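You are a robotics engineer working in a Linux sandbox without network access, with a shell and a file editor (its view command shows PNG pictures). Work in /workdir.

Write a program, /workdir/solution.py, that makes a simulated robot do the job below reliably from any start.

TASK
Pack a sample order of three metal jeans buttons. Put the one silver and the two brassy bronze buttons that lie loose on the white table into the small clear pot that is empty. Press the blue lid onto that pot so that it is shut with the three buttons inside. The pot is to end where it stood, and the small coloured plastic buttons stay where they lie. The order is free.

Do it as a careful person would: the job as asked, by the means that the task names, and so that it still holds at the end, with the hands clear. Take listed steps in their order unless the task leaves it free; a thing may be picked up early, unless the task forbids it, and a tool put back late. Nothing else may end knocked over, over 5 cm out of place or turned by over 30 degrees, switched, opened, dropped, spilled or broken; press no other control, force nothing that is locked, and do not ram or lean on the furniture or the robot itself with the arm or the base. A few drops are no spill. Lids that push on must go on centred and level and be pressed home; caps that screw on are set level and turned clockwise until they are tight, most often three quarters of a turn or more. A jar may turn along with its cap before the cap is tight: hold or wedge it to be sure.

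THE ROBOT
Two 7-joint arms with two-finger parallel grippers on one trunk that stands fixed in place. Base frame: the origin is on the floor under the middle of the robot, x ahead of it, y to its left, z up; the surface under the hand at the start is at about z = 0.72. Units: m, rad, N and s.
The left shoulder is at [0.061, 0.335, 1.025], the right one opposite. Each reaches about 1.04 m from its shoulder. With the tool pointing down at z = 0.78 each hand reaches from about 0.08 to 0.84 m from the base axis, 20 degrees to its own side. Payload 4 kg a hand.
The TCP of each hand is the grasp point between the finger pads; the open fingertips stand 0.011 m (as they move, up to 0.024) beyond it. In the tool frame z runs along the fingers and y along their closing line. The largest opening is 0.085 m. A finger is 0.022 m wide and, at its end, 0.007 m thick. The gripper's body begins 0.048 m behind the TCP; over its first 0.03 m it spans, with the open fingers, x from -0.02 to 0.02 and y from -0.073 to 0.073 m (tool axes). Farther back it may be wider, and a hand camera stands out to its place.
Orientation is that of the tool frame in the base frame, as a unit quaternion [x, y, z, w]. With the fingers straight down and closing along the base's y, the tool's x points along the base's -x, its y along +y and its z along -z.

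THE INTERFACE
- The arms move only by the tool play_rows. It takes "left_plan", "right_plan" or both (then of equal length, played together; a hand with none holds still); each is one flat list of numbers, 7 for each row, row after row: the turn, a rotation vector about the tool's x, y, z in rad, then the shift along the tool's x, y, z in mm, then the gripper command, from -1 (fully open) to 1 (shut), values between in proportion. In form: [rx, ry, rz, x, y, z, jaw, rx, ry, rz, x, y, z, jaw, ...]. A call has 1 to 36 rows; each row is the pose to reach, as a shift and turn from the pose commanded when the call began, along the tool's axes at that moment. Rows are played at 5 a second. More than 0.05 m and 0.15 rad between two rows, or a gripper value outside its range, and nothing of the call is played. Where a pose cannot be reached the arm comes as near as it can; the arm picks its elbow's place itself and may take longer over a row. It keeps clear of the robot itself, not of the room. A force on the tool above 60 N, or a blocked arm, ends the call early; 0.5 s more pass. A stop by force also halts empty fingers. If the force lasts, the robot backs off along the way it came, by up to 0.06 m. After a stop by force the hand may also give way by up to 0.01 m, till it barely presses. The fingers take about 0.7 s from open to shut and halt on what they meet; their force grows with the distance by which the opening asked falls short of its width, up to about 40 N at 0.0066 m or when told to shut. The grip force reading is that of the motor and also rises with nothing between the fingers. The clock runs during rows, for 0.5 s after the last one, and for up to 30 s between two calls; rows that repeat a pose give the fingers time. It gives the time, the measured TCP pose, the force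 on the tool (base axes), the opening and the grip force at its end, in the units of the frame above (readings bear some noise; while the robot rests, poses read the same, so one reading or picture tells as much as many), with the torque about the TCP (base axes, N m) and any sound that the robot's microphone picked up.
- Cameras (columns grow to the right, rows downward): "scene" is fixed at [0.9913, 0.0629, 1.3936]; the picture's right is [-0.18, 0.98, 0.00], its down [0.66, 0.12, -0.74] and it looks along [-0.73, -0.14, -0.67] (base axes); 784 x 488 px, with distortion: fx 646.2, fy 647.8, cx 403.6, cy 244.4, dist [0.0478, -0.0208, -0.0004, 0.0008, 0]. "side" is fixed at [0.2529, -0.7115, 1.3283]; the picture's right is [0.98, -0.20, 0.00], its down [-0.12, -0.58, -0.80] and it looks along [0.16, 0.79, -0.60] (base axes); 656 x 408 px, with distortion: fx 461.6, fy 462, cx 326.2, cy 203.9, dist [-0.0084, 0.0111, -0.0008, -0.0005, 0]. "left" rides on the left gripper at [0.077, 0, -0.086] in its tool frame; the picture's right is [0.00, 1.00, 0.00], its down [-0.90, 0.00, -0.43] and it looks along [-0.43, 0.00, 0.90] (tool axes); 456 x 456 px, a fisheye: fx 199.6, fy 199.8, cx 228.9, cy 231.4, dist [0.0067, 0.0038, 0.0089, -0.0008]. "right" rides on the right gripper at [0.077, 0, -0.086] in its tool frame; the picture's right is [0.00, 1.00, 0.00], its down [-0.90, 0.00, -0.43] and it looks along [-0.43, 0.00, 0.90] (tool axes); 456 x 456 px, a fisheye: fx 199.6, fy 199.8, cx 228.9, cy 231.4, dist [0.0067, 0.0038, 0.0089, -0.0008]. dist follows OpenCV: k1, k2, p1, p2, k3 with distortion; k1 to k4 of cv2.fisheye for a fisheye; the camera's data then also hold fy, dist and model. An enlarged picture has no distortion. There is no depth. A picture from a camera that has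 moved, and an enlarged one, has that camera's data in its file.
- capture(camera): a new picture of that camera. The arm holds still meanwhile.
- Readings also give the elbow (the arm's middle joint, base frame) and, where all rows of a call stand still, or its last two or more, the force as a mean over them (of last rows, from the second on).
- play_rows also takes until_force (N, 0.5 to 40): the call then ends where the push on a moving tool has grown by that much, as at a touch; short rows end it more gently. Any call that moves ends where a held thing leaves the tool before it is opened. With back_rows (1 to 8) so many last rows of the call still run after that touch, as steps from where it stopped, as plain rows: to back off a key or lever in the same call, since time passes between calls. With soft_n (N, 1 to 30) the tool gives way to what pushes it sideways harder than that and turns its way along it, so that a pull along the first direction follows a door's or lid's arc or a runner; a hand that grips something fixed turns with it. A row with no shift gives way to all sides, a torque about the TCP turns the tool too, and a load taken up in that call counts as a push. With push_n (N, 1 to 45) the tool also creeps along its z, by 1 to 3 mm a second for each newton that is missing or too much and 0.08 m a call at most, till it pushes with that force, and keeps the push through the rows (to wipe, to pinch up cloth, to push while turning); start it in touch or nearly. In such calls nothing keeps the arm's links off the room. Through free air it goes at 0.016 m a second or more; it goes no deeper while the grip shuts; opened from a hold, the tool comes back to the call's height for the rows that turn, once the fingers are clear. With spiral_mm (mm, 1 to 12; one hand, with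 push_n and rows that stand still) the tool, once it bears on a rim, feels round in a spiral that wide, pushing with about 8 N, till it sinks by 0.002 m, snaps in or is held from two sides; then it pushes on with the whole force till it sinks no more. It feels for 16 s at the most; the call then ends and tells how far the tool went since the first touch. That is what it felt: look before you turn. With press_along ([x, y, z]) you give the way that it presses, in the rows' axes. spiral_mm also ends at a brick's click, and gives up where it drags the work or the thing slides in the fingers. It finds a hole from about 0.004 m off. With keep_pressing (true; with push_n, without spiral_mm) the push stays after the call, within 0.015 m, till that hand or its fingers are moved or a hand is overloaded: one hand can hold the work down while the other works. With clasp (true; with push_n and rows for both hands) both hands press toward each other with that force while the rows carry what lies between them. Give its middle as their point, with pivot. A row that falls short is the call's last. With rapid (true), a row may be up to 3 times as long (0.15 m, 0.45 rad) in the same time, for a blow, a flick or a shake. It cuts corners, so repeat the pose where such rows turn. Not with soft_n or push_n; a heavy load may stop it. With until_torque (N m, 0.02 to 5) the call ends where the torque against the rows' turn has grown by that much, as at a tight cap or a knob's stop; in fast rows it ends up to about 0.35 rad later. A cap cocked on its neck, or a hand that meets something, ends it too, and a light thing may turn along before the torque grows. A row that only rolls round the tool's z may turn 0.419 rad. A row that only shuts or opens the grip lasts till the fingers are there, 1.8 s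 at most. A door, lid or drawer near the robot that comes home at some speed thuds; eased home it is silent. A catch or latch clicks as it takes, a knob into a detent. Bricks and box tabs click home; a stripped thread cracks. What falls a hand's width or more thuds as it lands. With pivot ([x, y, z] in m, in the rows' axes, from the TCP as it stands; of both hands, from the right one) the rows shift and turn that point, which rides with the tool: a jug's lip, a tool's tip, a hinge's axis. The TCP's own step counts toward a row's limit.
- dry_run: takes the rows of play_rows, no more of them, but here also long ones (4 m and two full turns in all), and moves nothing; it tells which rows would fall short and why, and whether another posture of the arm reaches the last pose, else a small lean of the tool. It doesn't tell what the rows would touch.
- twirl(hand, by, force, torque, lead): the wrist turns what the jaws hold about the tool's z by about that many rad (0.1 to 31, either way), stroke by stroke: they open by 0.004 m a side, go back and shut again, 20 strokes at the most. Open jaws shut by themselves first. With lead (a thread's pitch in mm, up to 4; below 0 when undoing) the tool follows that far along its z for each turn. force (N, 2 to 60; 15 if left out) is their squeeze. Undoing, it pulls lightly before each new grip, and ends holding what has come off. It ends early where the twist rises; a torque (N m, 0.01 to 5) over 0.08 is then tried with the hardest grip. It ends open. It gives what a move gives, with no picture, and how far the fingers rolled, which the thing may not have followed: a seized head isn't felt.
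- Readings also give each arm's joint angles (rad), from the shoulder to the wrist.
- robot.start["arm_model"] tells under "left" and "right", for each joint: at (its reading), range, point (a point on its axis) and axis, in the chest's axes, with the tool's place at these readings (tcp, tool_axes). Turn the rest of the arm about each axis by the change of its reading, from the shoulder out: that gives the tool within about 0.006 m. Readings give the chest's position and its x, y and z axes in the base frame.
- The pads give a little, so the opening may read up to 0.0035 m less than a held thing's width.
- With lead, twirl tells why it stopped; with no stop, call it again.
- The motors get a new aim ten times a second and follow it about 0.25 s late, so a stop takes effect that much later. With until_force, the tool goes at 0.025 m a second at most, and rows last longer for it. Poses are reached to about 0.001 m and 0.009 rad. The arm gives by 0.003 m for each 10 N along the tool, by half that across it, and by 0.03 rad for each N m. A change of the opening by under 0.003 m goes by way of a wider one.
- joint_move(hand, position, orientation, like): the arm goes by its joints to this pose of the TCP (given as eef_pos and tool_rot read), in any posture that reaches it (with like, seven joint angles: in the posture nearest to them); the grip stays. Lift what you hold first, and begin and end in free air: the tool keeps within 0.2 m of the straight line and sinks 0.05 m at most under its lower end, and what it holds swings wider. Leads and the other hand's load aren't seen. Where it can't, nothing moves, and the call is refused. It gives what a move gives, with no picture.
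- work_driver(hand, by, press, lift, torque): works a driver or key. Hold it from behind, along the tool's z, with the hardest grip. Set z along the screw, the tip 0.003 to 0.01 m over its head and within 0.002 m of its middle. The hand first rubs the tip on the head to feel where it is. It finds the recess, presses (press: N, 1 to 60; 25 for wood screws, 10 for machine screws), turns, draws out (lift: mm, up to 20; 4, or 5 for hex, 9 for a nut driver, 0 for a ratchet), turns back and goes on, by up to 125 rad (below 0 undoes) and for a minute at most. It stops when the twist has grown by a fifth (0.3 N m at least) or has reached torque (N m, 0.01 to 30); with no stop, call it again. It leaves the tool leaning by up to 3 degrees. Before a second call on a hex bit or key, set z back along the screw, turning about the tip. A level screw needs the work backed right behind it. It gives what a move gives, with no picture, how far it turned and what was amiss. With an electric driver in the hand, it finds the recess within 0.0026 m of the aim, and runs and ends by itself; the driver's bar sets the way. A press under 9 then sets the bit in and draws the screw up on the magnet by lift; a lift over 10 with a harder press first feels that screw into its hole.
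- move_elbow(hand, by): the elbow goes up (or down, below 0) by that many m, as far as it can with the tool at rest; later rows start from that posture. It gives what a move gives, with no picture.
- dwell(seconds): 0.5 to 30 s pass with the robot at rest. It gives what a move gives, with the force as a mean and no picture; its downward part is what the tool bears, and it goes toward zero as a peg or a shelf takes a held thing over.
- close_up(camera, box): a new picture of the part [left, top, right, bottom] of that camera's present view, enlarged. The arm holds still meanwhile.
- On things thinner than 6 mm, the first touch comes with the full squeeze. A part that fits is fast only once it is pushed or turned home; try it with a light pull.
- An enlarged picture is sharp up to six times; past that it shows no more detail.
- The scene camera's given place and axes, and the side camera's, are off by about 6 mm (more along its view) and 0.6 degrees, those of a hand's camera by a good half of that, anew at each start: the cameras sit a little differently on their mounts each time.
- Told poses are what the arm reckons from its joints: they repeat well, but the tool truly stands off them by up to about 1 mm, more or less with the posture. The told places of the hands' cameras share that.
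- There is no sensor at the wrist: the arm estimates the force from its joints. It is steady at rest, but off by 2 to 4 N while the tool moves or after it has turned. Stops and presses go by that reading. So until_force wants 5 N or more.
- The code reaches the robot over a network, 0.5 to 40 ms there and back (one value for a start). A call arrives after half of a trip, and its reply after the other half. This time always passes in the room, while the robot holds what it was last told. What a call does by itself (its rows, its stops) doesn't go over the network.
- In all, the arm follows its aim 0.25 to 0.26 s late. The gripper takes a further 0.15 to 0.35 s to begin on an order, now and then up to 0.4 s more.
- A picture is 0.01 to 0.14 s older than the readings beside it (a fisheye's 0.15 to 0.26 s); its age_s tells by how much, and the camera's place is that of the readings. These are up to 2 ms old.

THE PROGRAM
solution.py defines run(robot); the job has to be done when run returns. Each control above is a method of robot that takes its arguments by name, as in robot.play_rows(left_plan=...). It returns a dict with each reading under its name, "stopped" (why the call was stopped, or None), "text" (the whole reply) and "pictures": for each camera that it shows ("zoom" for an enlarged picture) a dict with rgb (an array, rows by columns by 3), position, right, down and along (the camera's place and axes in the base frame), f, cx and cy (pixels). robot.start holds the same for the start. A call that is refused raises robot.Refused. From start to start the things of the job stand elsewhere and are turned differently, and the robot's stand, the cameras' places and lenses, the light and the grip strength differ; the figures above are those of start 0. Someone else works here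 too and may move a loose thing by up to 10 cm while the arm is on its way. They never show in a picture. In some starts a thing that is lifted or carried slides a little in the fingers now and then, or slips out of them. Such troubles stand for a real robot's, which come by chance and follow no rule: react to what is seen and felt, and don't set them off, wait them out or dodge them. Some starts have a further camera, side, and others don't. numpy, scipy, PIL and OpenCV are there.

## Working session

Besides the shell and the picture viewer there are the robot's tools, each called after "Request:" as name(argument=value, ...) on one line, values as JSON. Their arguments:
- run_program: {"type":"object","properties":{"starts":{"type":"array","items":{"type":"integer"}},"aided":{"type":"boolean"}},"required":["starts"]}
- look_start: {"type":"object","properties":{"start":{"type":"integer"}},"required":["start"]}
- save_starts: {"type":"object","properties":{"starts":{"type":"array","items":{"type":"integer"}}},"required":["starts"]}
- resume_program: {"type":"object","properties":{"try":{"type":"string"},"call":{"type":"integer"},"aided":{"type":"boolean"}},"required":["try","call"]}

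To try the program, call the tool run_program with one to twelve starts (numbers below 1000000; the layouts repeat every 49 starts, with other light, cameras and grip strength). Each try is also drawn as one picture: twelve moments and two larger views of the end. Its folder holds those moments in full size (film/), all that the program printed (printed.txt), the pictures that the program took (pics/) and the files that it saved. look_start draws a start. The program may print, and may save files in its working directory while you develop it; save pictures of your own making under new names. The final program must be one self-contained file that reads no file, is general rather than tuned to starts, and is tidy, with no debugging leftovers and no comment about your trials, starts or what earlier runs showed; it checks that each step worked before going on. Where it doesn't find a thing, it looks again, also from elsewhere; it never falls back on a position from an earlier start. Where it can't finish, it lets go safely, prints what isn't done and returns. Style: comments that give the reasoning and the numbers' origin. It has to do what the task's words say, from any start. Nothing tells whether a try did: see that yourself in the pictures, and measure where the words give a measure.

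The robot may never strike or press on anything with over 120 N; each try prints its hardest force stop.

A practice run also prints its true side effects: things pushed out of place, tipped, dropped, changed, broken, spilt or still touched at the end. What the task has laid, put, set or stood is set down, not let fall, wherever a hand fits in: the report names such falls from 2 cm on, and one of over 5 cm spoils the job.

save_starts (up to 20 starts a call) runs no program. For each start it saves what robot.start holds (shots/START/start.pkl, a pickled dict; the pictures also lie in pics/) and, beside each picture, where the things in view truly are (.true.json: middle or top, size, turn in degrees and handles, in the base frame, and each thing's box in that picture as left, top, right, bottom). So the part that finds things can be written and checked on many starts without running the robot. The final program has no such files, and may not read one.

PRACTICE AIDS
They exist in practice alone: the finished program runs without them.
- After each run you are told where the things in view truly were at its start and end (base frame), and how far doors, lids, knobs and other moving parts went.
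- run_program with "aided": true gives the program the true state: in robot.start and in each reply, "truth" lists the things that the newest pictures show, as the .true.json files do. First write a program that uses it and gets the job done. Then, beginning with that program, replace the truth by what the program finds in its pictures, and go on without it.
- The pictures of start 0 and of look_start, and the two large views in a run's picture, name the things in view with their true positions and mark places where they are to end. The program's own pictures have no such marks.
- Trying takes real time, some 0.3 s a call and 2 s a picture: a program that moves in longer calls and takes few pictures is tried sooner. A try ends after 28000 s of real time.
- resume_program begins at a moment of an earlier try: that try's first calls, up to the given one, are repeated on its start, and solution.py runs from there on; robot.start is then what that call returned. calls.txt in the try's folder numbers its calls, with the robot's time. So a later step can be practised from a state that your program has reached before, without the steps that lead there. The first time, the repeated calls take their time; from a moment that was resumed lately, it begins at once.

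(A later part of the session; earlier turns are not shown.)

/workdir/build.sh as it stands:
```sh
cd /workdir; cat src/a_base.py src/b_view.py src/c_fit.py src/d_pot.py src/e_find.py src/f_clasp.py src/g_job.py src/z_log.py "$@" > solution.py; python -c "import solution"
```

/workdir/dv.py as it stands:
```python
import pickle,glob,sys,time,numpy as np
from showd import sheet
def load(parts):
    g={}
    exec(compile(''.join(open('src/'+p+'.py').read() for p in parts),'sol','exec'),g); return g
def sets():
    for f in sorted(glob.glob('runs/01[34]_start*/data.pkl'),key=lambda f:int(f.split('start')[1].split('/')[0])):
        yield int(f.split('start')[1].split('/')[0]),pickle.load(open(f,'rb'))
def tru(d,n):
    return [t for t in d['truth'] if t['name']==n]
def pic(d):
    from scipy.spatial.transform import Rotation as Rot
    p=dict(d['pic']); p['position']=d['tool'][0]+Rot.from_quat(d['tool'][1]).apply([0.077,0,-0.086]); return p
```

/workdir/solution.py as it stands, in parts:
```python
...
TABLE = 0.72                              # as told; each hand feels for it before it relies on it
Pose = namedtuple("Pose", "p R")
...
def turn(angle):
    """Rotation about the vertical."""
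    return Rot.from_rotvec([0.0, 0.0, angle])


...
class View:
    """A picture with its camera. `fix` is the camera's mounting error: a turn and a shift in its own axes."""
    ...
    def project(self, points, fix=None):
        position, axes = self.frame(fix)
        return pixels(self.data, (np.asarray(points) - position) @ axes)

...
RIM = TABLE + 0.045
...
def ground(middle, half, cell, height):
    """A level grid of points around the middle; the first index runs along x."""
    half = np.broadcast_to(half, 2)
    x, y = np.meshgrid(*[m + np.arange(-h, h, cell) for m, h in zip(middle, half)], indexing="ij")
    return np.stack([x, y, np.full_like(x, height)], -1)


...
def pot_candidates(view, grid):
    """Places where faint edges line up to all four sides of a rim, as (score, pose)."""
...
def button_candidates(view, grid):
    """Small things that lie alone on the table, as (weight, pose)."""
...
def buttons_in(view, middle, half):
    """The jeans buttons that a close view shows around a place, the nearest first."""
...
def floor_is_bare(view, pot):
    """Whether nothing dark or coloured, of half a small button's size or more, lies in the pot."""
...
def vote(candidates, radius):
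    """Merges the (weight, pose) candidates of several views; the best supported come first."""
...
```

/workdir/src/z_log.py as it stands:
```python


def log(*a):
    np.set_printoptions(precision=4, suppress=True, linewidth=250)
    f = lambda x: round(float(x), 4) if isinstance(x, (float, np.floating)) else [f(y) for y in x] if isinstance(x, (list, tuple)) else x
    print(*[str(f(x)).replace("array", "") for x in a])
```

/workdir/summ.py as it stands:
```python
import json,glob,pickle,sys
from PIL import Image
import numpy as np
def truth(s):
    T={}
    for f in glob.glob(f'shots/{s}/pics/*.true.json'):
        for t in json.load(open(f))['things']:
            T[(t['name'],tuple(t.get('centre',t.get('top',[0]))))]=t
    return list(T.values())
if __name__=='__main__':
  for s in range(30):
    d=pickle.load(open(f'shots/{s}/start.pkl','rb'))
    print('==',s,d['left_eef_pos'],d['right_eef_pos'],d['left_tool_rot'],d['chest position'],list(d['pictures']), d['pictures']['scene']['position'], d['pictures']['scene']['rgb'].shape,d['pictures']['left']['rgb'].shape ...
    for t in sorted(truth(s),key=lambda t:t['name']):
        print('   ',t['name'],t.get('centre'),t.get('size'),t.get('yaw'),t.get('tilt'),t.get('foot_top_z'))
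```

```bash
cd /workdir; wc -l src/*.py solution.py
cat > t7.py <<'E'
from dv import *
from summ import truth
g=load(['a_base','b_view','c_fit','d_pot','e_find']); globals().update(g)
np.set_printoptions(linewidth=200,suppress=True,precision=2)
C=pickle.load(open('cal.pkl','rb'))
G=lambda z,c=0.002:ground((0.55,-0.12),(0.4,0.55),c,z)
for s,D in sets():
    T=truth(s); pot=[t for t in T if t['name']=='stock pot'][0]; B=[np.array(t['centre']) for t in T if 'jeans' in t['name'] and t['centre'][0]<0.65]
    V=[View(pic(d),C[s,d['hand']][0]) for d in D if d['tag']=='survey']
    st=pickle.load(open(f'shots/{s}/start.pkl','rb'))
    c=vote([c for v in V+[View(st['pictures']['scene'])] for c in pot_candidates(v,G(RIM))],0.03)
    b=vote([c for v in V for c in button_candidates(v,G(TABLE+0.003,0.0015))],0.012)
    bare=[]
    for d in D:
        if d['tag'] in('pot','sorting'):
            t=tru(d,'stock pot' if d['tag']=='pot' else 'sorting pot'); v=View(pic(d),C[s,d['hand']][0])
            t=min(t,key=lambda t:np.linalg.norm(v.project(np.array([t['centre']]))-228)); P=Pose(np.r_[t['centre'][:2],RIM],turn(np.radians(t['yaw'])))
            bare.append((int(floor_is_bare(v,P)),len(buttons_in(v,P.p,0.045))))
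    print(s,'pot',*[f"{w:.1f}{'T' if np.linalg.norm(p.p[:2]-pot['centre'][:2])<0.03 else ''}" for w,p in c[:3]],'| buttons',*[f"{w:.1f}{'T' if min(np.linalg.norm(p.p[:2]-x[:2]) for x in B)<0.012 else p.p[:2]}" for w,p in b[:5]],'|',bare)
E
python t7.py 2>&1 | cut -c1-200
```

```text
   224 src/a_base.py
    94 src/b_view.py
   134 src/c_fit.py
    41 src/d_pot.py
   195 src/e_find.py
    83 src/f_clasp.py
   410 src/g_job.py
     6 src/z_log.py
  1187 solution.py
  2374 total
1 pot 1.9T 0.7 0.6 | buttons 5.0T 4.3T 4.0T 0.4[0.64 0.13] 0.4[0.64 0.15] | [(1, 0), (0, 0), (1, 0)]
2 pot 2.4T 0.8 0.7 | buttons 5.0T 4.3T 4.0T 0.4[0.64 0.15] 0.4[0.66 0.18] | [(1, 0), (0, 0), (1, 0)]
3 pot 2.8T 0.7 0.7 | buttons 4.3T 4.0T 3.0T 1.0[ 0.43 -0.13] 1.0[ 0.42 -0.12] | [(1, 0), (0, 0), (1, 0)]
5 pot 3.1T 0.6 0.6 | buttons 4.0T 4.0T 2.3T 0.7[0.41 0.34] 0.4[0.37 0.36] | [(1, 0), (0, 0), (1, 0)]
9 pot 1.7T 0.7 0.6 | buttons 4.1T 4.0T 3.0T 1.0[ 0.43 -0.14] 1.0[ 0.43 -0.11] | [(1, 0), (0, 0), (1, 0)]
11 pot 1.7T 1.1 0.9 | buttons 4.0T 3.0T 3.0T 0.4[0.65 0.33] 0.4[0.74 0.25] | [(1, 0), (0, 0), (1, 0)]
15 pot 3.1T 0.7 0.4 | buttons 4.0T 4.0T 2.3T 1.0[0.43 0.14] 0.5[0.21 0.17] | [(1, 0), (0, 0), (1, 0)]
17 pot 1.6T 0.5 0.5 | buttons 5.0T 4.0T 3.4T 1.0[0.65 0.06] 1.0[ 0.41 -0.12] | [(1, 0), (0, 0), (1, 0)]
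20 pot 1.8T 0.5 0.5 | buttons 5.0T 4.0T 4.0T 1.0[ 0.43 -0.14] 0.4[0.37 0.3 ] | [(1, 0), (0, 0), (1, 0)]
21 pot 1.2T 0.8 0.8 | buttons 5.0T 4.0T 4.0T 1.0[ 0.43 -0.13] 1.0[ 0.43 -0.11] | [(1, 0), (0, 0), (1, 0)]
24 pot 1.6T 0.8 0.7 | buttons 4.0T 4.0T 4.0T 1.0[0.43 0.13] 1.0[ 0.42 -0.39] | [(1, 0), (0, 0), (1, 0)]
26 pot 2.2T 0.6 0.6 | buttons 5.0T 4.0T 2.0T 1.0[ 0.41 -0.14] 1.0[ 0.24 -0.37] | [(1, 0), (0, 0), (1, 0)]
```

Request:
run_program(starts=[0,5])

```text
start 0: the program ran to its end; ended at 263 s after 174 calls; force stops 0; side effects: none; picture: runs/016_start0/film.png
truly, at the start (base frame, m): 20 mm jeans button middle [0.38, 0.067, 0.724], turned 15.0 degrees; stock pot middle [0.576, -0.052, 0.742], turned -18.0 degrees; 17 mm bronze jeans button middle [0.456, 0.113, 0.724], turned 33.0 degrees; 17 mm bronze jeans button middle [0.413, -0.319, 0.724], turned 109.0 degrees; folded cloth middle [0.637, -0.488, 0.722], its own corners [[0.762, -0.606, 0.721], [0.762, -0.363, 0.721], [0.696, -0.362, 0.722], [0.686, -0.614, 0.721]], 61% lying open; 13 mm shank button middle [0.75, -0.16, 0.723], turned 140.0 degrees; pot lid middle [0.57, 0.2, 0.725], turned 90.0 degrees; 14 mm shank button middle [0.84, -0.305, 0.723], turned 172.0 degrees; marker cap middle [0.715, 0.11, 0.73], turned 80.0 degrees; big button tub middle [0.836, -0.531, 0.764], turned 88.0 degrees
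truly, at the end (base frame, m): 20 mm jeans button middle [0.596, -0.058, 0.727], turned -15.0 degrees; stock pot middle [0.576, -0.052, 0.742], turned -18.0 degrees; 17 mm bronze jeans button middle [0.557, -0.045, 0.727], turned 16.0 degrees; 17 mm bronze jeans button middle [0.583, -0.033, 0.727], turned -179.0 degrees; big tub lid middle [0.355, -0.7, 0.725], turned 90.0 degrees; folded cloth middle [0.637, -0.488, 0.722], its own corners [[0.762, -0.606, 0.721], [0.762, -0.363, 0.721], [0.696, -0.362, 0.722], [0.686, -0.614, 0.721]], 61% lying open
calibrate left [-0.01   -0.1549 -0.1964] [-0.4068  1.2695  2.3289] [1.0, 1.0, 1.0, 1.0, 1.0, 1.0] [0.5697 0.2001 0.72  ]
calibrate right [-0.39   -0.5042 -0.304 ] [-0.4949  1.3911  1.8713] [1.0, 1.0, 1.0, 1.0, 1.0, 1.0] [0.5717 0.2003 0.72  ]
pot right [ 0.5777 -0.0522  0.765 ] -17.9724 1.0
button left [0.3825 0.0676 0.72  ] [[([0.3799, 0.0666, 0.72  ]), 'silver', None]]
hover [[([0.3795, 0.0674, 0.72  ]), 'silver', None]]
touch 0.0 [ 0.6 -0.1 -0.1] 0.0
grip 0.006 [ 0.0013 -0.0007  0.0042] [0.5 2.1 7.2]
lifted 0.006
pot left [ 0.5757 -0.0519  0.765 ] -17.7054 0.9512
station 0.006
down [ 0.     -0.0005  0.003 ] 0.006
pot right [ 0.5776 -0.0525  0.765 ] -18.0947 1.0
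packed [[([ 0.597 , -0.0591,  0.72  ]), 'silver', None]]
button right [ 0.4163 -0.3167  0.72  ] [[([ 0.4153, -0.3193,  0.72  ]), 'bronze', None]]
hover [[([ 0.4153, -0.3197,  0.72  ]), 'bronze', None]]
touch 0.0004 [0.3 0.2 1.3] 0.0
grip 0.0159 [0.0003 0.     0.0004] [0.6 0.  0.6]
lifted 0.0159
pot right [ 0.5783 -0.0513  0.765 ] -18.1653 0.9878
station 0.0159
down [-0.0005 -0.0007 -0.0004] 0.0159
pot right [ 0.5777 -0.0518  0.765 ] -18.106 0.9939
packed [[([ 0.5847, -0.0328,  0.72  ]), 'bronze', None], [([ 0.5971, -0.0584,  0.72  ]), 'silver', None]]
button left [0.4583 0.113  0.72  ] [[([0.4565, 0.1124, 0.72  ]), 'bronze', None]]
hover [[([0.4561, 0.1128, 0.72  ]), 'bronze', None]]
touch 0.0003 [-0.6  0.3  0.4] 0.0
grip 0.0164 [ 0.     -0.0002  0.0004] [-0.1 -0.2  0.2]
lifted 0.0164
pot left [ 0.5759 -0.0514  0.765 ] -17.9532 0.9329
station 0.0164
down [0.0007 0.0001 0.0005] 0.0164
pot right [ 0.5776 -0.052   0.765 ] -18.0457 1.0
packed [[([ 0.5846, -0.033 ,  0.72  ]), 'bronze', None], [([ 0.597 , -0.0586,  0.72  ]), 'silver', None], [([ 0.5578, -0.0446,  0.72  ]), 'bronze', None]]
room 0.0395
lid [ 0.0011 -0.0005  0.0008] [-0.0429  0.207  -0.0826] [0.8261, 0.8152]
lid [0.0002 0.0001 0.0004] [ 0.843   0.8201 -1.0139] [0.9146, 0.9146, 0.6902, 0.712]
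pot [ 0.5768 -0.0518  0.765 ] -17.9778 [ 0.0004  0.0001 -0.0008]
lid [ 0.0001 -0.0001  0.0003] [-0.1014 -0.0022  0.1321] [0.9146, 0.9085, 0.4329, 0.4329, 0.6957, 0.712]
pot [ 0.5768 -0.0521  0.765 ] -18.0008 [ 0.0005 -0.0001 -0.0008]
lag [ 0.0003  0.0005 -0.0002]
lag [0.0014 0.0006 0.0033] [([3.1, 4.6, 4.4]), ([-4.5, -3.8,  6. ])]
lid [0.001  0.0001 0.0039] [-2.733   2.5429 -0.0632] [0.6957, 0.7011]
seated False
TROUBLE the lid did not seat

start 5: the program ran to its end; ended at 163 s after 108 calls; force stops 0; side effects: none; picture: runs/016_start5/film.png
truly, at the start (base frame, m): 20 mm jeans button middle [0.446, -0.117, 0.724], turned -73.0 degrees; stock pot middle [0.647, -0.119, 0.742], turned -78.0 degrees; 17 mm bronze jeans button middle [0.337, -0.195, 0.724], turned 155.0 degrees; 17 mm bronze jeans button middle [0.385, 0.043, 0.724], turned 128.0 degrees; pot lid middle [0.52, 0.15, 0.725], turned 90.0 degrees; packing slip middle [0.67, 0.145, 0.72], its own corners [[0.707, 0.093, 0.72], [0.707, 0.197, 0.72], [0.633, 0.197, 0.72], [0.633, 0.093, 0.72]], 100% lying open; marker cap middle [0.665, 0.06, 0.73], turned 80.0 degrees; 13 mm shank button middle [0.7, -0.21, 0.723], turned 140.0 degrees; marker pen middle [0.714, 0.053, 0.729], turned 80.0 degrees; folded cloth middle [0.587, -0.538, 0.722], its own corners [[0.712, -0.656, 0.721], [0.712, -0.413, 0.721], [0.646, -0.412, 0.722], [0.636, -0.664, 0.721]], 61% lying open; 14 mm shank button middle [0.79, -0.355, 0.723], turned 172.0 degrees; ink pad middle [0.8, 0.145, 0.728], turned 90.0 degrees; 20 mm bronze jeans button middle [0.787, -0.014, 0.727], turned -98.0 degrees; sorting pot middle [0.805, -0.025, 0.742], turned 84.0 degrees; 20 mm bronze jeans button middle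 [0.787, -0.036, 0.727], turned -150.0 degrees; 20 mm bronze jeans button middle [0.805, -0.025, 0.727], turned 104.0 degrees
truly, at the end (base frame, m): 20 mm jeans button middle [0.446, -0.117, 0.724], turned -73.0 degrees; stock pot middle [0.647, -0.119, 0.742], turned -78.0 degrees; 17 mm bronze jeans button middle [0.667, -0.115, 0.727], turned 165.0 degrees; 17 mm bronze jeans button middle [0.499, -0.068, 0.724], turned 126.0 degrees; folded cloth middle [0.587, -0.538, 0.722], its own corners [[0.712, -0.656, 0.721], [0.712, -0.413, 0.721], [0.646, -0.412, 0.722], [0.636, -0.664, 0.721]], 61% lying open; big tub lid middle [0.305, -0.75, 0.725], turned 90.0 degrees; pot lid middle [0.52, 0.15, 0.725], turned 90.0 degrees
calibrate left [-0.1265  0.2392 -0.0083] [ 1.2671  1.23   -3.0893] [1.0, 1.0, 0.9891, 1.0, 1.0, 1.0] [0.5201 0.1501 0.72  ]
calibrate right [-0.4602  0.0135 -0.25  ] [-2.1384  0.2277  4.2609] [1.0, 1.0, 1.0, 1.0, 1.0, 1.0] [0.5198 0.1509 0.72  ]
pot right [ 0.6476 -0.1177  0.765 ] 11.946 1.0
button right [ 0.3398 -0.1921  0.72  ] [[([ 0.3387, -0.1951,  0.72  ]), 'bronze', None]]
hover [[([ 0.3384, -0.1951,  0.72  ]), 'bronze', None]]
touch 0.0005 [-0.4  2.2 -0.1] 0.0
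grip 0.0067 [0.0007 0.0012 0.0043] [-1.5  1.1 11.2]
lifted 0.0067
pot right [ 0.6479 -0.1177  0.765 ] 12.154 0.9451
station 0.0067
down [ 0.0004 -0.0005  0.0033] 0.0067
pot right [ 0.6477 -0.1178  0.765 ] 12.0923 0.5671
pot right [ 0.6476 -0.1178  0.765 ] 12.1153 0.9146
packed [[([ 0.6674, -0.1136,  0.72  ]), 'bronze', None]]
button right [0.3885 0.0433 0.72  ] [[([0.3859, 0.0439, 0.72  ]), 'bronze', None]]
hover [[([0.3855, 0.0431, 0.72  ]), 'bronze', None]]
touch 0.0005 [ 1.8 -0.3  0.3] 0.0
grip 0.0056 [0.0013 0.0004 0.005 ] [ 0.6 -2.9  6.2]
lifted 0.0056
TROUBLE stopped in row 12 (right hand): the held thing left the tool; the commanded pose is now the measured one
```

```bash
cd /workdir && ls && cat build.sh && wc -l src/* && cat src/a_base.py src/b_view.py
```

```text
build.sh
cal.pkl
devlib.py
dv.py
e1.py
e2.py
e3.py
e4.py
e5.py
e6.py
e7.py
e8.py
mont.py
pics
reach.py
runs
shots
showd.py
solution.py
src
start0
summ.py
t1.py
t2.py
t3.py
t4.py
t5.py
t6.py
t6b.out
t6b.py
t7.py
t8.py
t9.py
v
cd /workdir; cat src/a_base.py src/b_view.py src/c_fit.py src/d_pot.py src/e_find.py src/f_clasp.py src/g_job.py src/z_log.py "$@" > solution.py; python -c "import solution"
  224 src/a_base.py
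   94 src/b_view.py
  134 src/c_fit.py
   41 src/d_pot.py
  195 src/e_find.py
   83 src/f_clasp.py
  410 src/g_job.py
    6 src/z_log.py
 1187 total
"""Pack three metal jeans buttons into the empty clear pot and press the blue lid onto it."""
import copy
import itertools
from collections import namedtuple

import cv2
import numpy as np
from scipy import ndimage, optimize
from scipy.spatial.transform import Rotation as Rot

# ---------------------------------------------------------------- the robot (m, rad)
EZ = np.array([0.0, 0.0, 1.0])
SIDE = {"left": 1, "right": -1}
OTHER = {"left": "right", "right": "left"}
SHOULDER = {h: np.array([0.061, 0.335 * s, 1.025]) for h, s in SIDE.items()}
WRIST = np.array([0.0, 0.0, -0.31])       # wrist centre in the tool frame (arm model)
REACH = (0.25, 0.695)                     # shoulder to wrist; the elbow's stops are at 0.235 and 0.735
CAMERA = np.array([0.077, 0.0, -0.086])   # hand camera in the tool frame
CAMERA_AXES = np.array([[0.0, -0.903, -0.43], [1.0, 0.0, 0.0], [0.0, -0.43, 0.903]])  # right, down, along
MAX_OPENING = 0.085
TIP = 0.0237                              # fingertips beyond the TCP, nearly shut
TIP_HALF = (0.011, 0.0042)                # half width and half thickness of the shut fingers' end
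# Fingers down and camera away from the robot: the last joint is then near the middle of its range.
FORWARD = Rot.from_quat([1.0, 0.0, 0.0, 0.0])
POSTURE = [0.0, 0.4, -0.3, 1.5, 0.1, 1.3, -0.3]      # elbow up; the readings are mirrored, so it serves both arms
PARK = {h: np.array([0.36, 0.44 * s, 0.98]) for h, s in SIDE.items()}

# ---------------------------------------------------------------- the things (m)
TABLE = 0.72                              # as told; each hand feels for it before it relies on it

Pose = namedtuple("Pose", "p R")


class Trouble(Exception):
    """A step did not work out; the caller may look again and retry."""


def unit(v):
    return v / np.linalg.norm(v)


def turn(angle):
    """Rotation about the vertical."""
    return Rot.from_rotvec([0.0, 0.0, angle])


def quarter(angle):
    """The same heading of a square, within 45 degrees of zero."""
    return (angle + np.pi / 4) % (np.pi / 2) - np.pi / 4


def heading(R):
    x = R.apply([1.0, 0.0, 0.0])
    return np.arctan2(x[1], x[0])


def chain(a, b):
    """Pose b, given in the frame a, in a's parent frame."""
    return Pose(a.p + a.R.apply(b.p), a.R * b.R)


def inverse(a):
    return Pose(-a.R.inv().apply(a.p), a.R.inv())


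def between(a, b, step, step_turn=0.12):
    """Poses from a (left out) to b, no farther apart than the steps; they start and end gently."""
    rotvec = (a.R.inv() * b.R).as_rotvec()
    n = max(np.linalg.norm(b.p - a.p) / step, np.linalg.norm(rotvec) / step_turn)
    n = max(1, int(np.ceil(n * 1.25)))
    s = np.arange(1, n + 1) / n
    s = s - 0.25 * np.sin(2 * np.pi * s) / (2 * np.pi)     # steepest in the middle, by the 1.25 above
    return [Pose(a.p + (b.p - a.p) * k, a.R * Rot.from_rotvec(rotvec * k)) for k in s]


def stretch(hand, pose):
    """Distance from the shoulder to the wrist centre at this pose of the tool."""
    return np.linalg.norm(pose.p + pose.R.apply(WRIST) - SHOULDER[hand])


def leaned(hand, pose, pivot):
    """The pose, leaned about the pivot toward the shoulder or away from it by just as much as the reach needs."""
    axis = unit(np.cross(EZ, SHOULDER[hand] - pivot)) * (1 if stretch(hand, pose) > REACH[0] else -1)
    for degrees in range(46):
        lean = Rot.from_rotvec(axis * np.radians(degrees))
        result = Pose(pivot + lean.apply(pose.p - pivot), lean * pose.R)
        if REACH[0] <= stretch(hand, result) <= REACH[1]:
            break
    return result


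def upright(hand, tips, yaw):
    """The fingertips at this point and the camera on the side of that heading, as upright as the reach allows."""
    return leaned(hand, Pose(tips + TIP * EZ, turn(yaw) * FORWARD), tips)


def slant(R):
    """The angle between a frame's z and the vertical."""
    return np.arccos(min(1.0, abs(R.apply(EZ)[2])))


def bearing(hand, point):
    """The heading from the shoulder to a point. A hand that faces this way leans about its closing line."""
    return np.arctan2(*(point - SHOULDER[hand])[1::-1])


def raised(pose, by):
    return Pose(pose.p + by * EZ, pose.R)


class Arms:
    """Moves in base coordinates. Rows count from the commanded pose, so that pose is kept here."""

    def __init__(self, robot):
        self.robot = robot
        self.reply = robot.start
        self.aim = {h: self.measured(h) for h in SIDE}
        self.jaw = {h: -1.0 for h in SIDE}
        self.sounds = []

    def measured(self, hand):
        return Pose(np.array(self.reply[hand + "_eef_pos"]), Rot.from_quat(self.reply[hand + "_tool_rot"]))

    def force(self, hand):
        return np.array(self.reply[hand + "_contact_force"])

    def opening(self, hand):
        return self.reply[hand + "_opening"]

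    def set_opening(self, hand, width):
        """The opening that the next rows ask for."""
        self.jaw[hand] = float(np.clip(1 - 2 * width / MAX_OPENING, -1, 1))

    def rows(self, plans):
        args = {}
        for hand, poses in plans.items():
            back = inverse(self.aim[hand])
            steps = [chain(back, pose) for pose in poses]
            args[hand + "_plan"] = [float(x) for s in steps for x in (*s.R.as_rotvec(), *s.p * 1000, self.jaw[hand])]
        return args

    def reachable(self, plans):
        return "fall short" not in self.robot.dry_run(**self.rows(plans))["text"]

    def play(self, plans, **options):
        """Plays poses for one hand or both. Returns True if an asked-for touch ended the call."""
        count = len(next(iter(plans.values())))
        for first in range(0, count, 36):
            part = {h: poses[first:first + 36] for h, poses in plans.items()}
            self.reply = self.robot.play_rows(**self.rows(part), **options)
            if self.reply.get("heard"):
                self.sounds.append(str(self.reply["heard"]))
            stopped = self.reply["stopped"]
            if stopped or "out of reach" in self.reply["text"]:
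                self.aim.update({h: self.measured(h) for h in part})
                if stopped and "as was asked" in stopped:
                    return True
                raise Trouble(stopped or "a pose was out of reach")
            self.aim.update({h: poses[-1] for h, poses in part.items()})
        return False

    def move(self, targets, step=0.045, hold=0, **options):
        """Straight lines to the targets (by hand), then `hold` rows at rest."""
        plans = {h: between(self.aim[h], pose, step) for h, pose in targets.items()}
        count = max(len(poses) for poses in plans.values()) + hold
        return self.play({h: poses + [poses[-1]] * (count - len(poses)) for h, poses in plans.items()}, **options)

    def path(self, hand, stops, step=0.045, hold=0, **options):
        """Straight lines through the stops."""
        poses = [q for a, b in zip([self.aim[hand], *stops], stops) for q in between(a, b, step)]
        return self.play({hand: poses + poses[-1:] * hold}, **options)

    def travel(self, hand, pose, hold=0):
        """To a pose by way of a height where the fingers clear everything on the table (0.09 m tall at most)."""
        start = self.aim[hand]
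        if np.linalg.norm((pose.p - start.p)[:2]) < 0.02 and (start.R.inv() * pose.R).magnitude() < 0.3:
            self.path(hand, [pose], hold=hold)
            return
        up, over = (raised(p, max(0.0, TABLE + 0.14 - p.p[2])) for p in (start, pose))
        if self.reachable({hand: [up, *between(up, over, 0.15, 0.6)]}):
            self.path(hand, [up, over, pose], hold=hold)
        else:                               # the straight line passes too near the shoulder
            self.rise([hand])
            self.swing(hand, raised(over, 0.04))
            self.path(hand, [pose], hold=hold)

    def grip(self, hand, width):
        self.set_opening(hand, width)
        self.play({hand: [self.aim[hand]] * 3})

    def take_stock(self, hand):
        """At rest in free air: counts the next moves from the measured pose, which cancels what the arm falls short by."""
        self.aim[hand] = Pose(self.measured(hand).p, self.aim[hand].R)

    def feel(self, hand, pose, beyond, force=6.0):
        """Down to a pose where the fingers should touch, and at most that far beyond it.

        Returns how far above the pose they touched, or None. Rows of 1 mm keep the overshoot to 3 N."""
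        touched = (self.path(hand, [raised(pose, 0.003)], step=0.006, until_force=force + 2)
                   or self.path(hand, [raised(pose, -beyond)], step=0.001, until_force=force))
        return self.measured(hand).p[2] - pose.p[2] if touched else None

    def rise(self, hands):
        self.move({h: Pose(np.r_[self.aim[h].p[:2], max(self.aim[h].p[2], TABLE + 0.16)], self.aim[h].R) for h in hands})

    def swing(self, hand, pose):
        """By the joints, into the standard posture. This also makes the kept aim exact again."""
        try:
            self.reply = self.robot.joint_move(hand=hand, position=pose.p.tolist(),
                                               orientation=pose.R.as_quat().tolist(), like=POSTURE)
        except self.robot.Refused:
            self.path(hand, [pose])
            return
        arrived = np.linalg.norm(self.measured(hand).p - pose.p) < 0.003
        self.aim[hand] = pose if arrived else self.measured(hand)
        if not arrived:
            raise Trouble(self.reply["stopped"] or "the arm did not arrive")

    def park(self, hand):
        """Out of the other arm's way."""
        if np.linalg.norm(self.aim[hand].p - PARK[hand]) > 1e-6:
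            if self.aim[hand].p[2] < TABLE + 0.16:
                self.rise([hand])
            self.swing(hand, Pose(PARK[hand], FORWARD))


# ---------------------------------------------------------------- pictures
class View:
    """A picture with its camera. `fix` is the camera's mounting error: a turn and a shift in its own axes."""

    def __init__(self, picture, fix=None):
        self.rgb = np.asarray(picture["rgb"])[:, :, :3].astype(np.float32)
        self.data = picture
        self.fix = np.zeros(6) if fix is None else fix

    def frame(self, fix=None):
        fix = self.fix if fix is None else fix
        axes = np.column_stack([self.data[k] for k in ("right", "down", "along")])
        return self.data["position"] + axes @ fix[3:], axes @ Rot.from_rotvec(fix[:3]).as_matrix()

    def project(self, points, fix=None):
        position, axes = self.frame(fix)
        return pixels(self.data, (np.asarray(points) - position) @ axes)

    def sample(self, uv, image=None):
        """Colours at pixel positions; NaN outside the picture."""
        image = self.rgb if image is None else image
        grid = uv.reshape(-1, uv.shape[-2], 2).astype(np.float32)
        values = cv2.remap(image, grid[..., 0], grid[..., 1], cv2.INTER_LINEAR,
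                           borderMode=cv2.BORDER_CONSTANT, borderValue=(np.nan,) * 4)
        return values.reshape(uv.shape[:-1] + image.shape[2:])


def pixels(camera, local):
    """Pixel positions of points given in the camera's axes, by OpenCV's lens models."""
    x, y, z = np.moveaxis(local, -1, 0)
    if camera.get("model") == "fisheye":
        r = np.hypot(x, y) + 1e-12
        theta = np.arctan2(r, z)
        scale = theta * np.polyval(np.r_[np.asarray(camera["dist"])[::-1], 1.0], theta ** 2) / r
        x, y = x * scale, y * scale
    else:
        z = np.maximum(z, 1e-4)
        x, y = x / z, y / z
        if camera.get("dist") is not None:
            k1, k2, p1, p2, k3 = camera["dist"]
            r2 = np.minimum(x * x + y * y, 1.5)        # the polynomial holds only inside the picture
            k = 1 + r2 * (k1 + r2 * (k2 + r2 * k3))
            x, y = x * k + 2 * p1 * x * y + p2 * (r2 + 2 * x * x), y * k + p1 * (r2 + 2 * y * y) + 2 * p2 * x * y
    return np.stack([camera["cx"] + camera["f"] * x, camera["cy"] + camera.get("fy", camera["f"]) * y], -1)


def viewpoint(hand, target, distance, yaw=0.0, lean=(0.0, 0.0)):
    """A pose whose camera sees the target from that distance, in the part of the picture that the fingers leave free.

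    The optical axis is 25 degrees off the tool's z; a ray 13 degrees off it passes well above the fingertips."""
    R = Rot.from_rotvec([*lean, 0.0]) * turn(yaw) * FORWARD
    ray = np.array([-np.sin(np.radians(13)), 0.0, np.cos(np.radians(13))])
    return leaned(hand, Pose(target - R.apply(CAMERA + distance * ray), R), target)


class Eyes:
    """Takes pictures."""

    def __init__(self, arms):
        self.arms = arms
        self.fix = {h: np.zeros(6) for h in SIDE}

    def view(self, hand, picture):
        # Placed by the tool's reading, so that what the camera finds and where the fingers go err alike.
        tool = self.arms.measured(hand)
        return View({**picture, "position": tool.p + tool.R.apply(CAMERA)}, self.fix[hand])

    def wide(self, hand):
        return self.view(hand, self.arms.robot.capture(camera=hand)["pictures"][hand])

    def fixed(self):
        """New pictures from the cameras in the room."""
        names = [name for name in self.arms.robot.start["pictures"] if name not in SIDE]
        return [View(self.arms.robot.capture(camera=name)["pictures"][name]) for name in names]

    def close(self, hand, centre, radius):
        """An enlarged picture of the level disc of that radius around the centre."""
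        lens, tool = self.arms.robot.start["pictures"][hand], self.arms.measured(hand)
        angles = np.linspace(0, 2 * np.pi, 24)
        ring = centre + radius * np.column_stack([np.cos(angles), np.sin(angles), 0 * angles])
        uv = pixels(lens, (tool.R.inv().apply(ring - tool.p) - CAMERA) @ CAMERA_AXES)
        height, width = np.shape(lens["rgb"])[:2]
        # Farther out than 0.12 of the picture from its edge, an undistorted crop would be mostly periphery.
        low = np.clip(uv.min(0), (0.12 * width, 0.12 * height), (0.8 * width, 0.8 * height))
        high = np.clip(uv.max(0), low + 24, (0.88 * width, 0.88 * height))
        reply = self.arms.robot.close_up(camera=hand, box=[int(v) for v in (*low, *high)])
        return self.view(hand, reply["pictures"]["zoom"])

    def look_from(self, hand, pose, centre, radius):
        # Two rows at rest: the arm follows 0.25 s late, and the picture is up to 0.26 s old.
        self.arms.travel(hand, pose, hold=2)
        return self.close(hand, centre, radius)
```

```bash
cd /workdir && cat src/c_fit.py src/d_pot.py
```

```text
# ---------------------------------------------------------------- fitting outlines
def outline(half, radius, spacing=0.002):
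    """Points around a level rounded square, and the outward normals there."""
    flat = half - radius
    along = np.linspace(-flat, flat, int(2 * flat / spacing) + 1)
    angles = np.linspace(0, np.pi / 2, int(radius * np.pi / 2 / spacing) + 2)[1:-1]
    normals = np.concatenate([np.ones(len(along)), np.exp(1j * angles)])
    points = np.concatenate([half + 1j * along, flat * (1 + 1j) + radius * np.exp(1j * angles)])
    return [np.concatenate([np.column_stack([(v * 1j ** k).real, (v * 1j ** k).imag, 0 * v.real]) for k in range(4)])
            for v in (points, normals)]


def place(pose, points):
    return pose.p + points @ pose.R.as_matrix().T


def across(view, pose, points, normals, offsets, image=None):
    """The picture along each point's normal: an array of points by offsets (by colours)."""
    return view.sample(view.project(place(pose, points[:, None] + normals[:, None] * offsets[:, None])), image)


def marks(view, pose, points, normals, found):
    """Edges found at these offsets from model points, as (points, pixels, normals in the picture, count tried)."""
    good, count = np.isfinite(found), len(found)
    points, normals = points[good], normals[good]
    edge = points + normals * found[good, None]
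    uv = view.project(place(pose, edge))
    tangent = view.project(place(pose, edge + 1e-4 * np.cross(EZ, normals))) - uv
    tangent /= np.linalg.norm(tangent, axis=1, keepdims=True)
    # Scaled so that a miss comes out in metres at the thing's distance.
    scale = np.linalg.norm(pose.p - view.frame()[0]) / view.data["f"]
    return points, uv, tangent[:, ::-1] * [scale, -scale], count


class Unknown:
    """Six numbers (a turn, then a shift) that a fit may change, and how far each is expected to stray."""

    def __init__(self, turns, shifts):
        self.sigma = np.maximum(np.r_[np.broadcast_to(turns, 3), np.broadcast_to(shifts, 3)], 1e-7)
        self.x = np.zeros(6)


def standing():
    """The freedom of a thing that stands level on the table."""
    return Unknown([0, 0, 0.3], [0.03, 0.03, 0])


def arm_error():
    """The tool truly stands off its told pose by up to 1 mm, differently in each posture."""
    return Unknown(0.0015, 0.0005)


def moved(pose, x):
    return chain(pose, Pose(x[3:], Rot.from_rotvec(x[:3])))


class Sight:
    """A thing in a picture. `find` picks its edges; it lies at `guess`, moved by `shift`; the camera has `errors`."""

    def __init__(self, view, find, guess, shift, errors=()):
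        self.view, self.find, self.guess, self.shift, self.errors = view, find, guess, shift, errors
        self.support = 0.0                  # the share of the outline that lies on an edge, after the fit

    @property
    def pose(self):
        return moved(self.guess, self.shift.x)

    def corrected(self):
        view = copy.copy(self.view)
        view.fix = view.fix + sum(e.x for e in self.errors)
        return view


def fit(sights, reaches):
    """Gauss-Newton on all the unknowns, till the outlines lie on the edges picked within each reach in turn."""
    unknowns = list({id(u): u for s in sights for u in (s.shift, *s.errors)}.values())
    columns = {id(u): slice(6 * k, 6 * k + 6) for k, u in enumerate(unknowns)}
    prior = np.concatenate([u.sigma for u in unknowns]) ** -2.0
    for reach in reaches:
        edges = [s.find(s.corrected(), s.pose, reach) for s in sights]
        for tolerance in np.maximum(reach * np.array([0.6, 0.3, 0.15, 0.15]), 0.00025):
            matrix, vector = np.diag(prior), -prior * np.concatenate([u.x for u in unknowns])
            for s, (points, uv, normals, count) in zip(sights, edges):
                view = s.corrected()
                miss, *nudged = [((view.project(place(moved(s.guess, s.shift.x + d[:6]), points), view.fix + d[6:]) - uv)
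                                  * normals).sum(1) for d in np.eye(13, 12, -1) * 1e-5]
                slopes = (np.array(nudged) - miss).T / 1e-5
                jacobian = np.zeros((len(miss), len(prior)))
                jacobian[:, columns[id(s.shift)]] = slopes[:, :6]
                for error in s.errors:
                    jacobian[:, columns[id(error)]] = slopes[:, 6:]
                # An edge point is good to 0.15 mm, but about ten neighbours err together. Outliers fade out.
                weights = (1 + (miss / tolerance) ** 2) ** -2 / 0.0005 ** 2
                matrix += jacobian.T @ (jacobian * weights[:, None])
                vector -= jacobian.T @ (miss * weights)
                s.support = np.sum(abs(miss) < 0.0006) / count
            for u, step in zip(unknowns, np.linalg.solve(matrix, vector).reshape(-1, 6)):
                u.x += step


# ---------------------------------------------------------------- the lid
LID_HALF, LID_HEIGHT = 0.05, 0.0094
LID_EDGE = outline(LID_HALF, 0.021)
LID_PROFILE = np.array([[0, 0], [0, 0.0064], [0.001, 0.0081], [0.003, LID_HEIGHT]])    # inset, height: a 3 mm rounding


def blueness(view):
    """Blue less red, with the table's white taken as neutral: shadows on the table then leave it at zero."""
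    red, green, blue = np.moveaxis(view.rgb, -1, 0)
    pale = (abs(blue - red) < 0.2 * green) & (green > 0.6 * np.percentile(green, 90))
    balance = np.median(blue[pale] / red[pale]) if pale.any() else 1.0
    return blue - balance * red


def lid_edges(view, pose, reach):
    """The lid's silhouette: the outermost place along each normal where the blue ends."""
    points, normals = LID_EDGE
    eye = pose.R.inv().apply(view.frame()[0] - pose.p)
    out = ((eye - points) * normals).sum(1)
    inset, height = LID_PROFILE[np.argmin((LID_PROFILE[:, 0] + out[:, None]) / (eye[2] - LID_PROFILE[:, 1]), 1)].T
    points = points - normals * inset[:, None] + EZ * height[:, None]
    offsets = np.linspace(-reach - 0.002, reach, 61)
    blue = across(view, pose, points, normals, offsets, blueness(view))
    # A third of the top's blue, as the side that makes the edge is darker than the top.
    level = np.maximum(np.max(blue, 1, keepdims=True) / 3, 12.0)
    ends = (blue[:, :-1] >= level) & (blue[:, 1:] < level)
    k = np.argmin(np.where(ends, abs(offsets[:-1]), np.inf), 1)
    rows = np.arange(len(k))
    a, b = blue[rows, k], blue[rows, k + 1]
    with np.errstate(all="ignore"):
        found = offsets[k] + (offsets[1] - offsets[0]) * (a - level[:, 0]) / (a - b)
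    return marks(view, pose, points, normals, np.where(ends.any(1), found, np.nan))


# ---------------------------------------------------------------- the pot
POT_HALF, POT_CORNER, RIM_WIDTH = 0.047, 0.018, 0.0026
RIM = TABLE + 0.045
POT_FLOOR = TABLE + 0.002
POT_EDGE = outline(0.045, 0.0165)           # the middle of the rim's flat top; a pot's pose is that of its rim


def rim_edges(view, pose, reach):
    """The middle of the rim's flat top: a band, mostly lighter and warmer than the clear wall beside it."""
    points, normals = POT_EDGE
    step = 0.0001
    count, half = int(reach / step), round(RIM_WIDTH / 2 / step)
    offsets = np.arange(-count - half, count + half + 1) * step
    red, green, blue = np.moveaxis(np.log(across(view, pose, points, normals, offsets) + 8), -1, 0)
    tone = green + 1.5 * (red - green)
    slope = ndimage.gaussian_filter(tone, (0.7, 3), order=(0, 1), mode=("wrap", "nearest")) / step
    slope = np.tanh(slope / 60)             # 6 % in a millimetre: a dark thing's edge counts no more than the rim's
    rise, fall = slope[:, :-2 * half], -slope[:, 2 * half:]
    # Against a brightly lit table the band is the darker one; that counts half.
    score = ndimage.gaussian_filter1d(np.maximum(rise, -rise / 2) + np.maximum(fall, -fall / 2), 2, 0, mode="wrap")
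    k = np.argmax(np.nan_to_num(score), 1)
    under_lid = ndimage.binary_dilation((blue - red > 0.5).any(1), iterations=2)
    good = (score[np.arange(len(k)), k] > 0.15) & (k > 0) & (k < 2 * count) & ~under_lid
    return marks(view, pose, points, normals, np.where(good, (k - count) * step, np.nan))


def clearance(pot, points):
    """The least distance of the points from the pot, taken as a solid block."""
    local = pot.R.inv().apply(points - pot.p)
    beside = np.linalg.norm(np.maximum(abs(local[:, :2]) - (POT_HALF - POT_CORNER), 0), axis=1) - POT_CORNER
    return np.maximum(beside, local[:, 2]).min()


def hand_points(pose, opening=0.0):
    """Points on the outside of the fingers and of their linkage, whose knuckles begin 0.046 m behind the tips."""
    shape = [(0.011, 0.004, 0.0), (0.011, 0.012, 0.012), (0.014, 0.013, 0.036), (0.02, 0.026, 0.046),
             (0.02, 0.031, 0.049), (0.02, 0.047, 0.068), (0.02, 0.064, 0.09)]      # half width, half span, height
    return place(pose, np.array([(a * x, b * (y + opening / 2), TIP - back)
                                 for x, y, back in shape for a in (-1, 0, 1) for b in (-1, 1)]))
```

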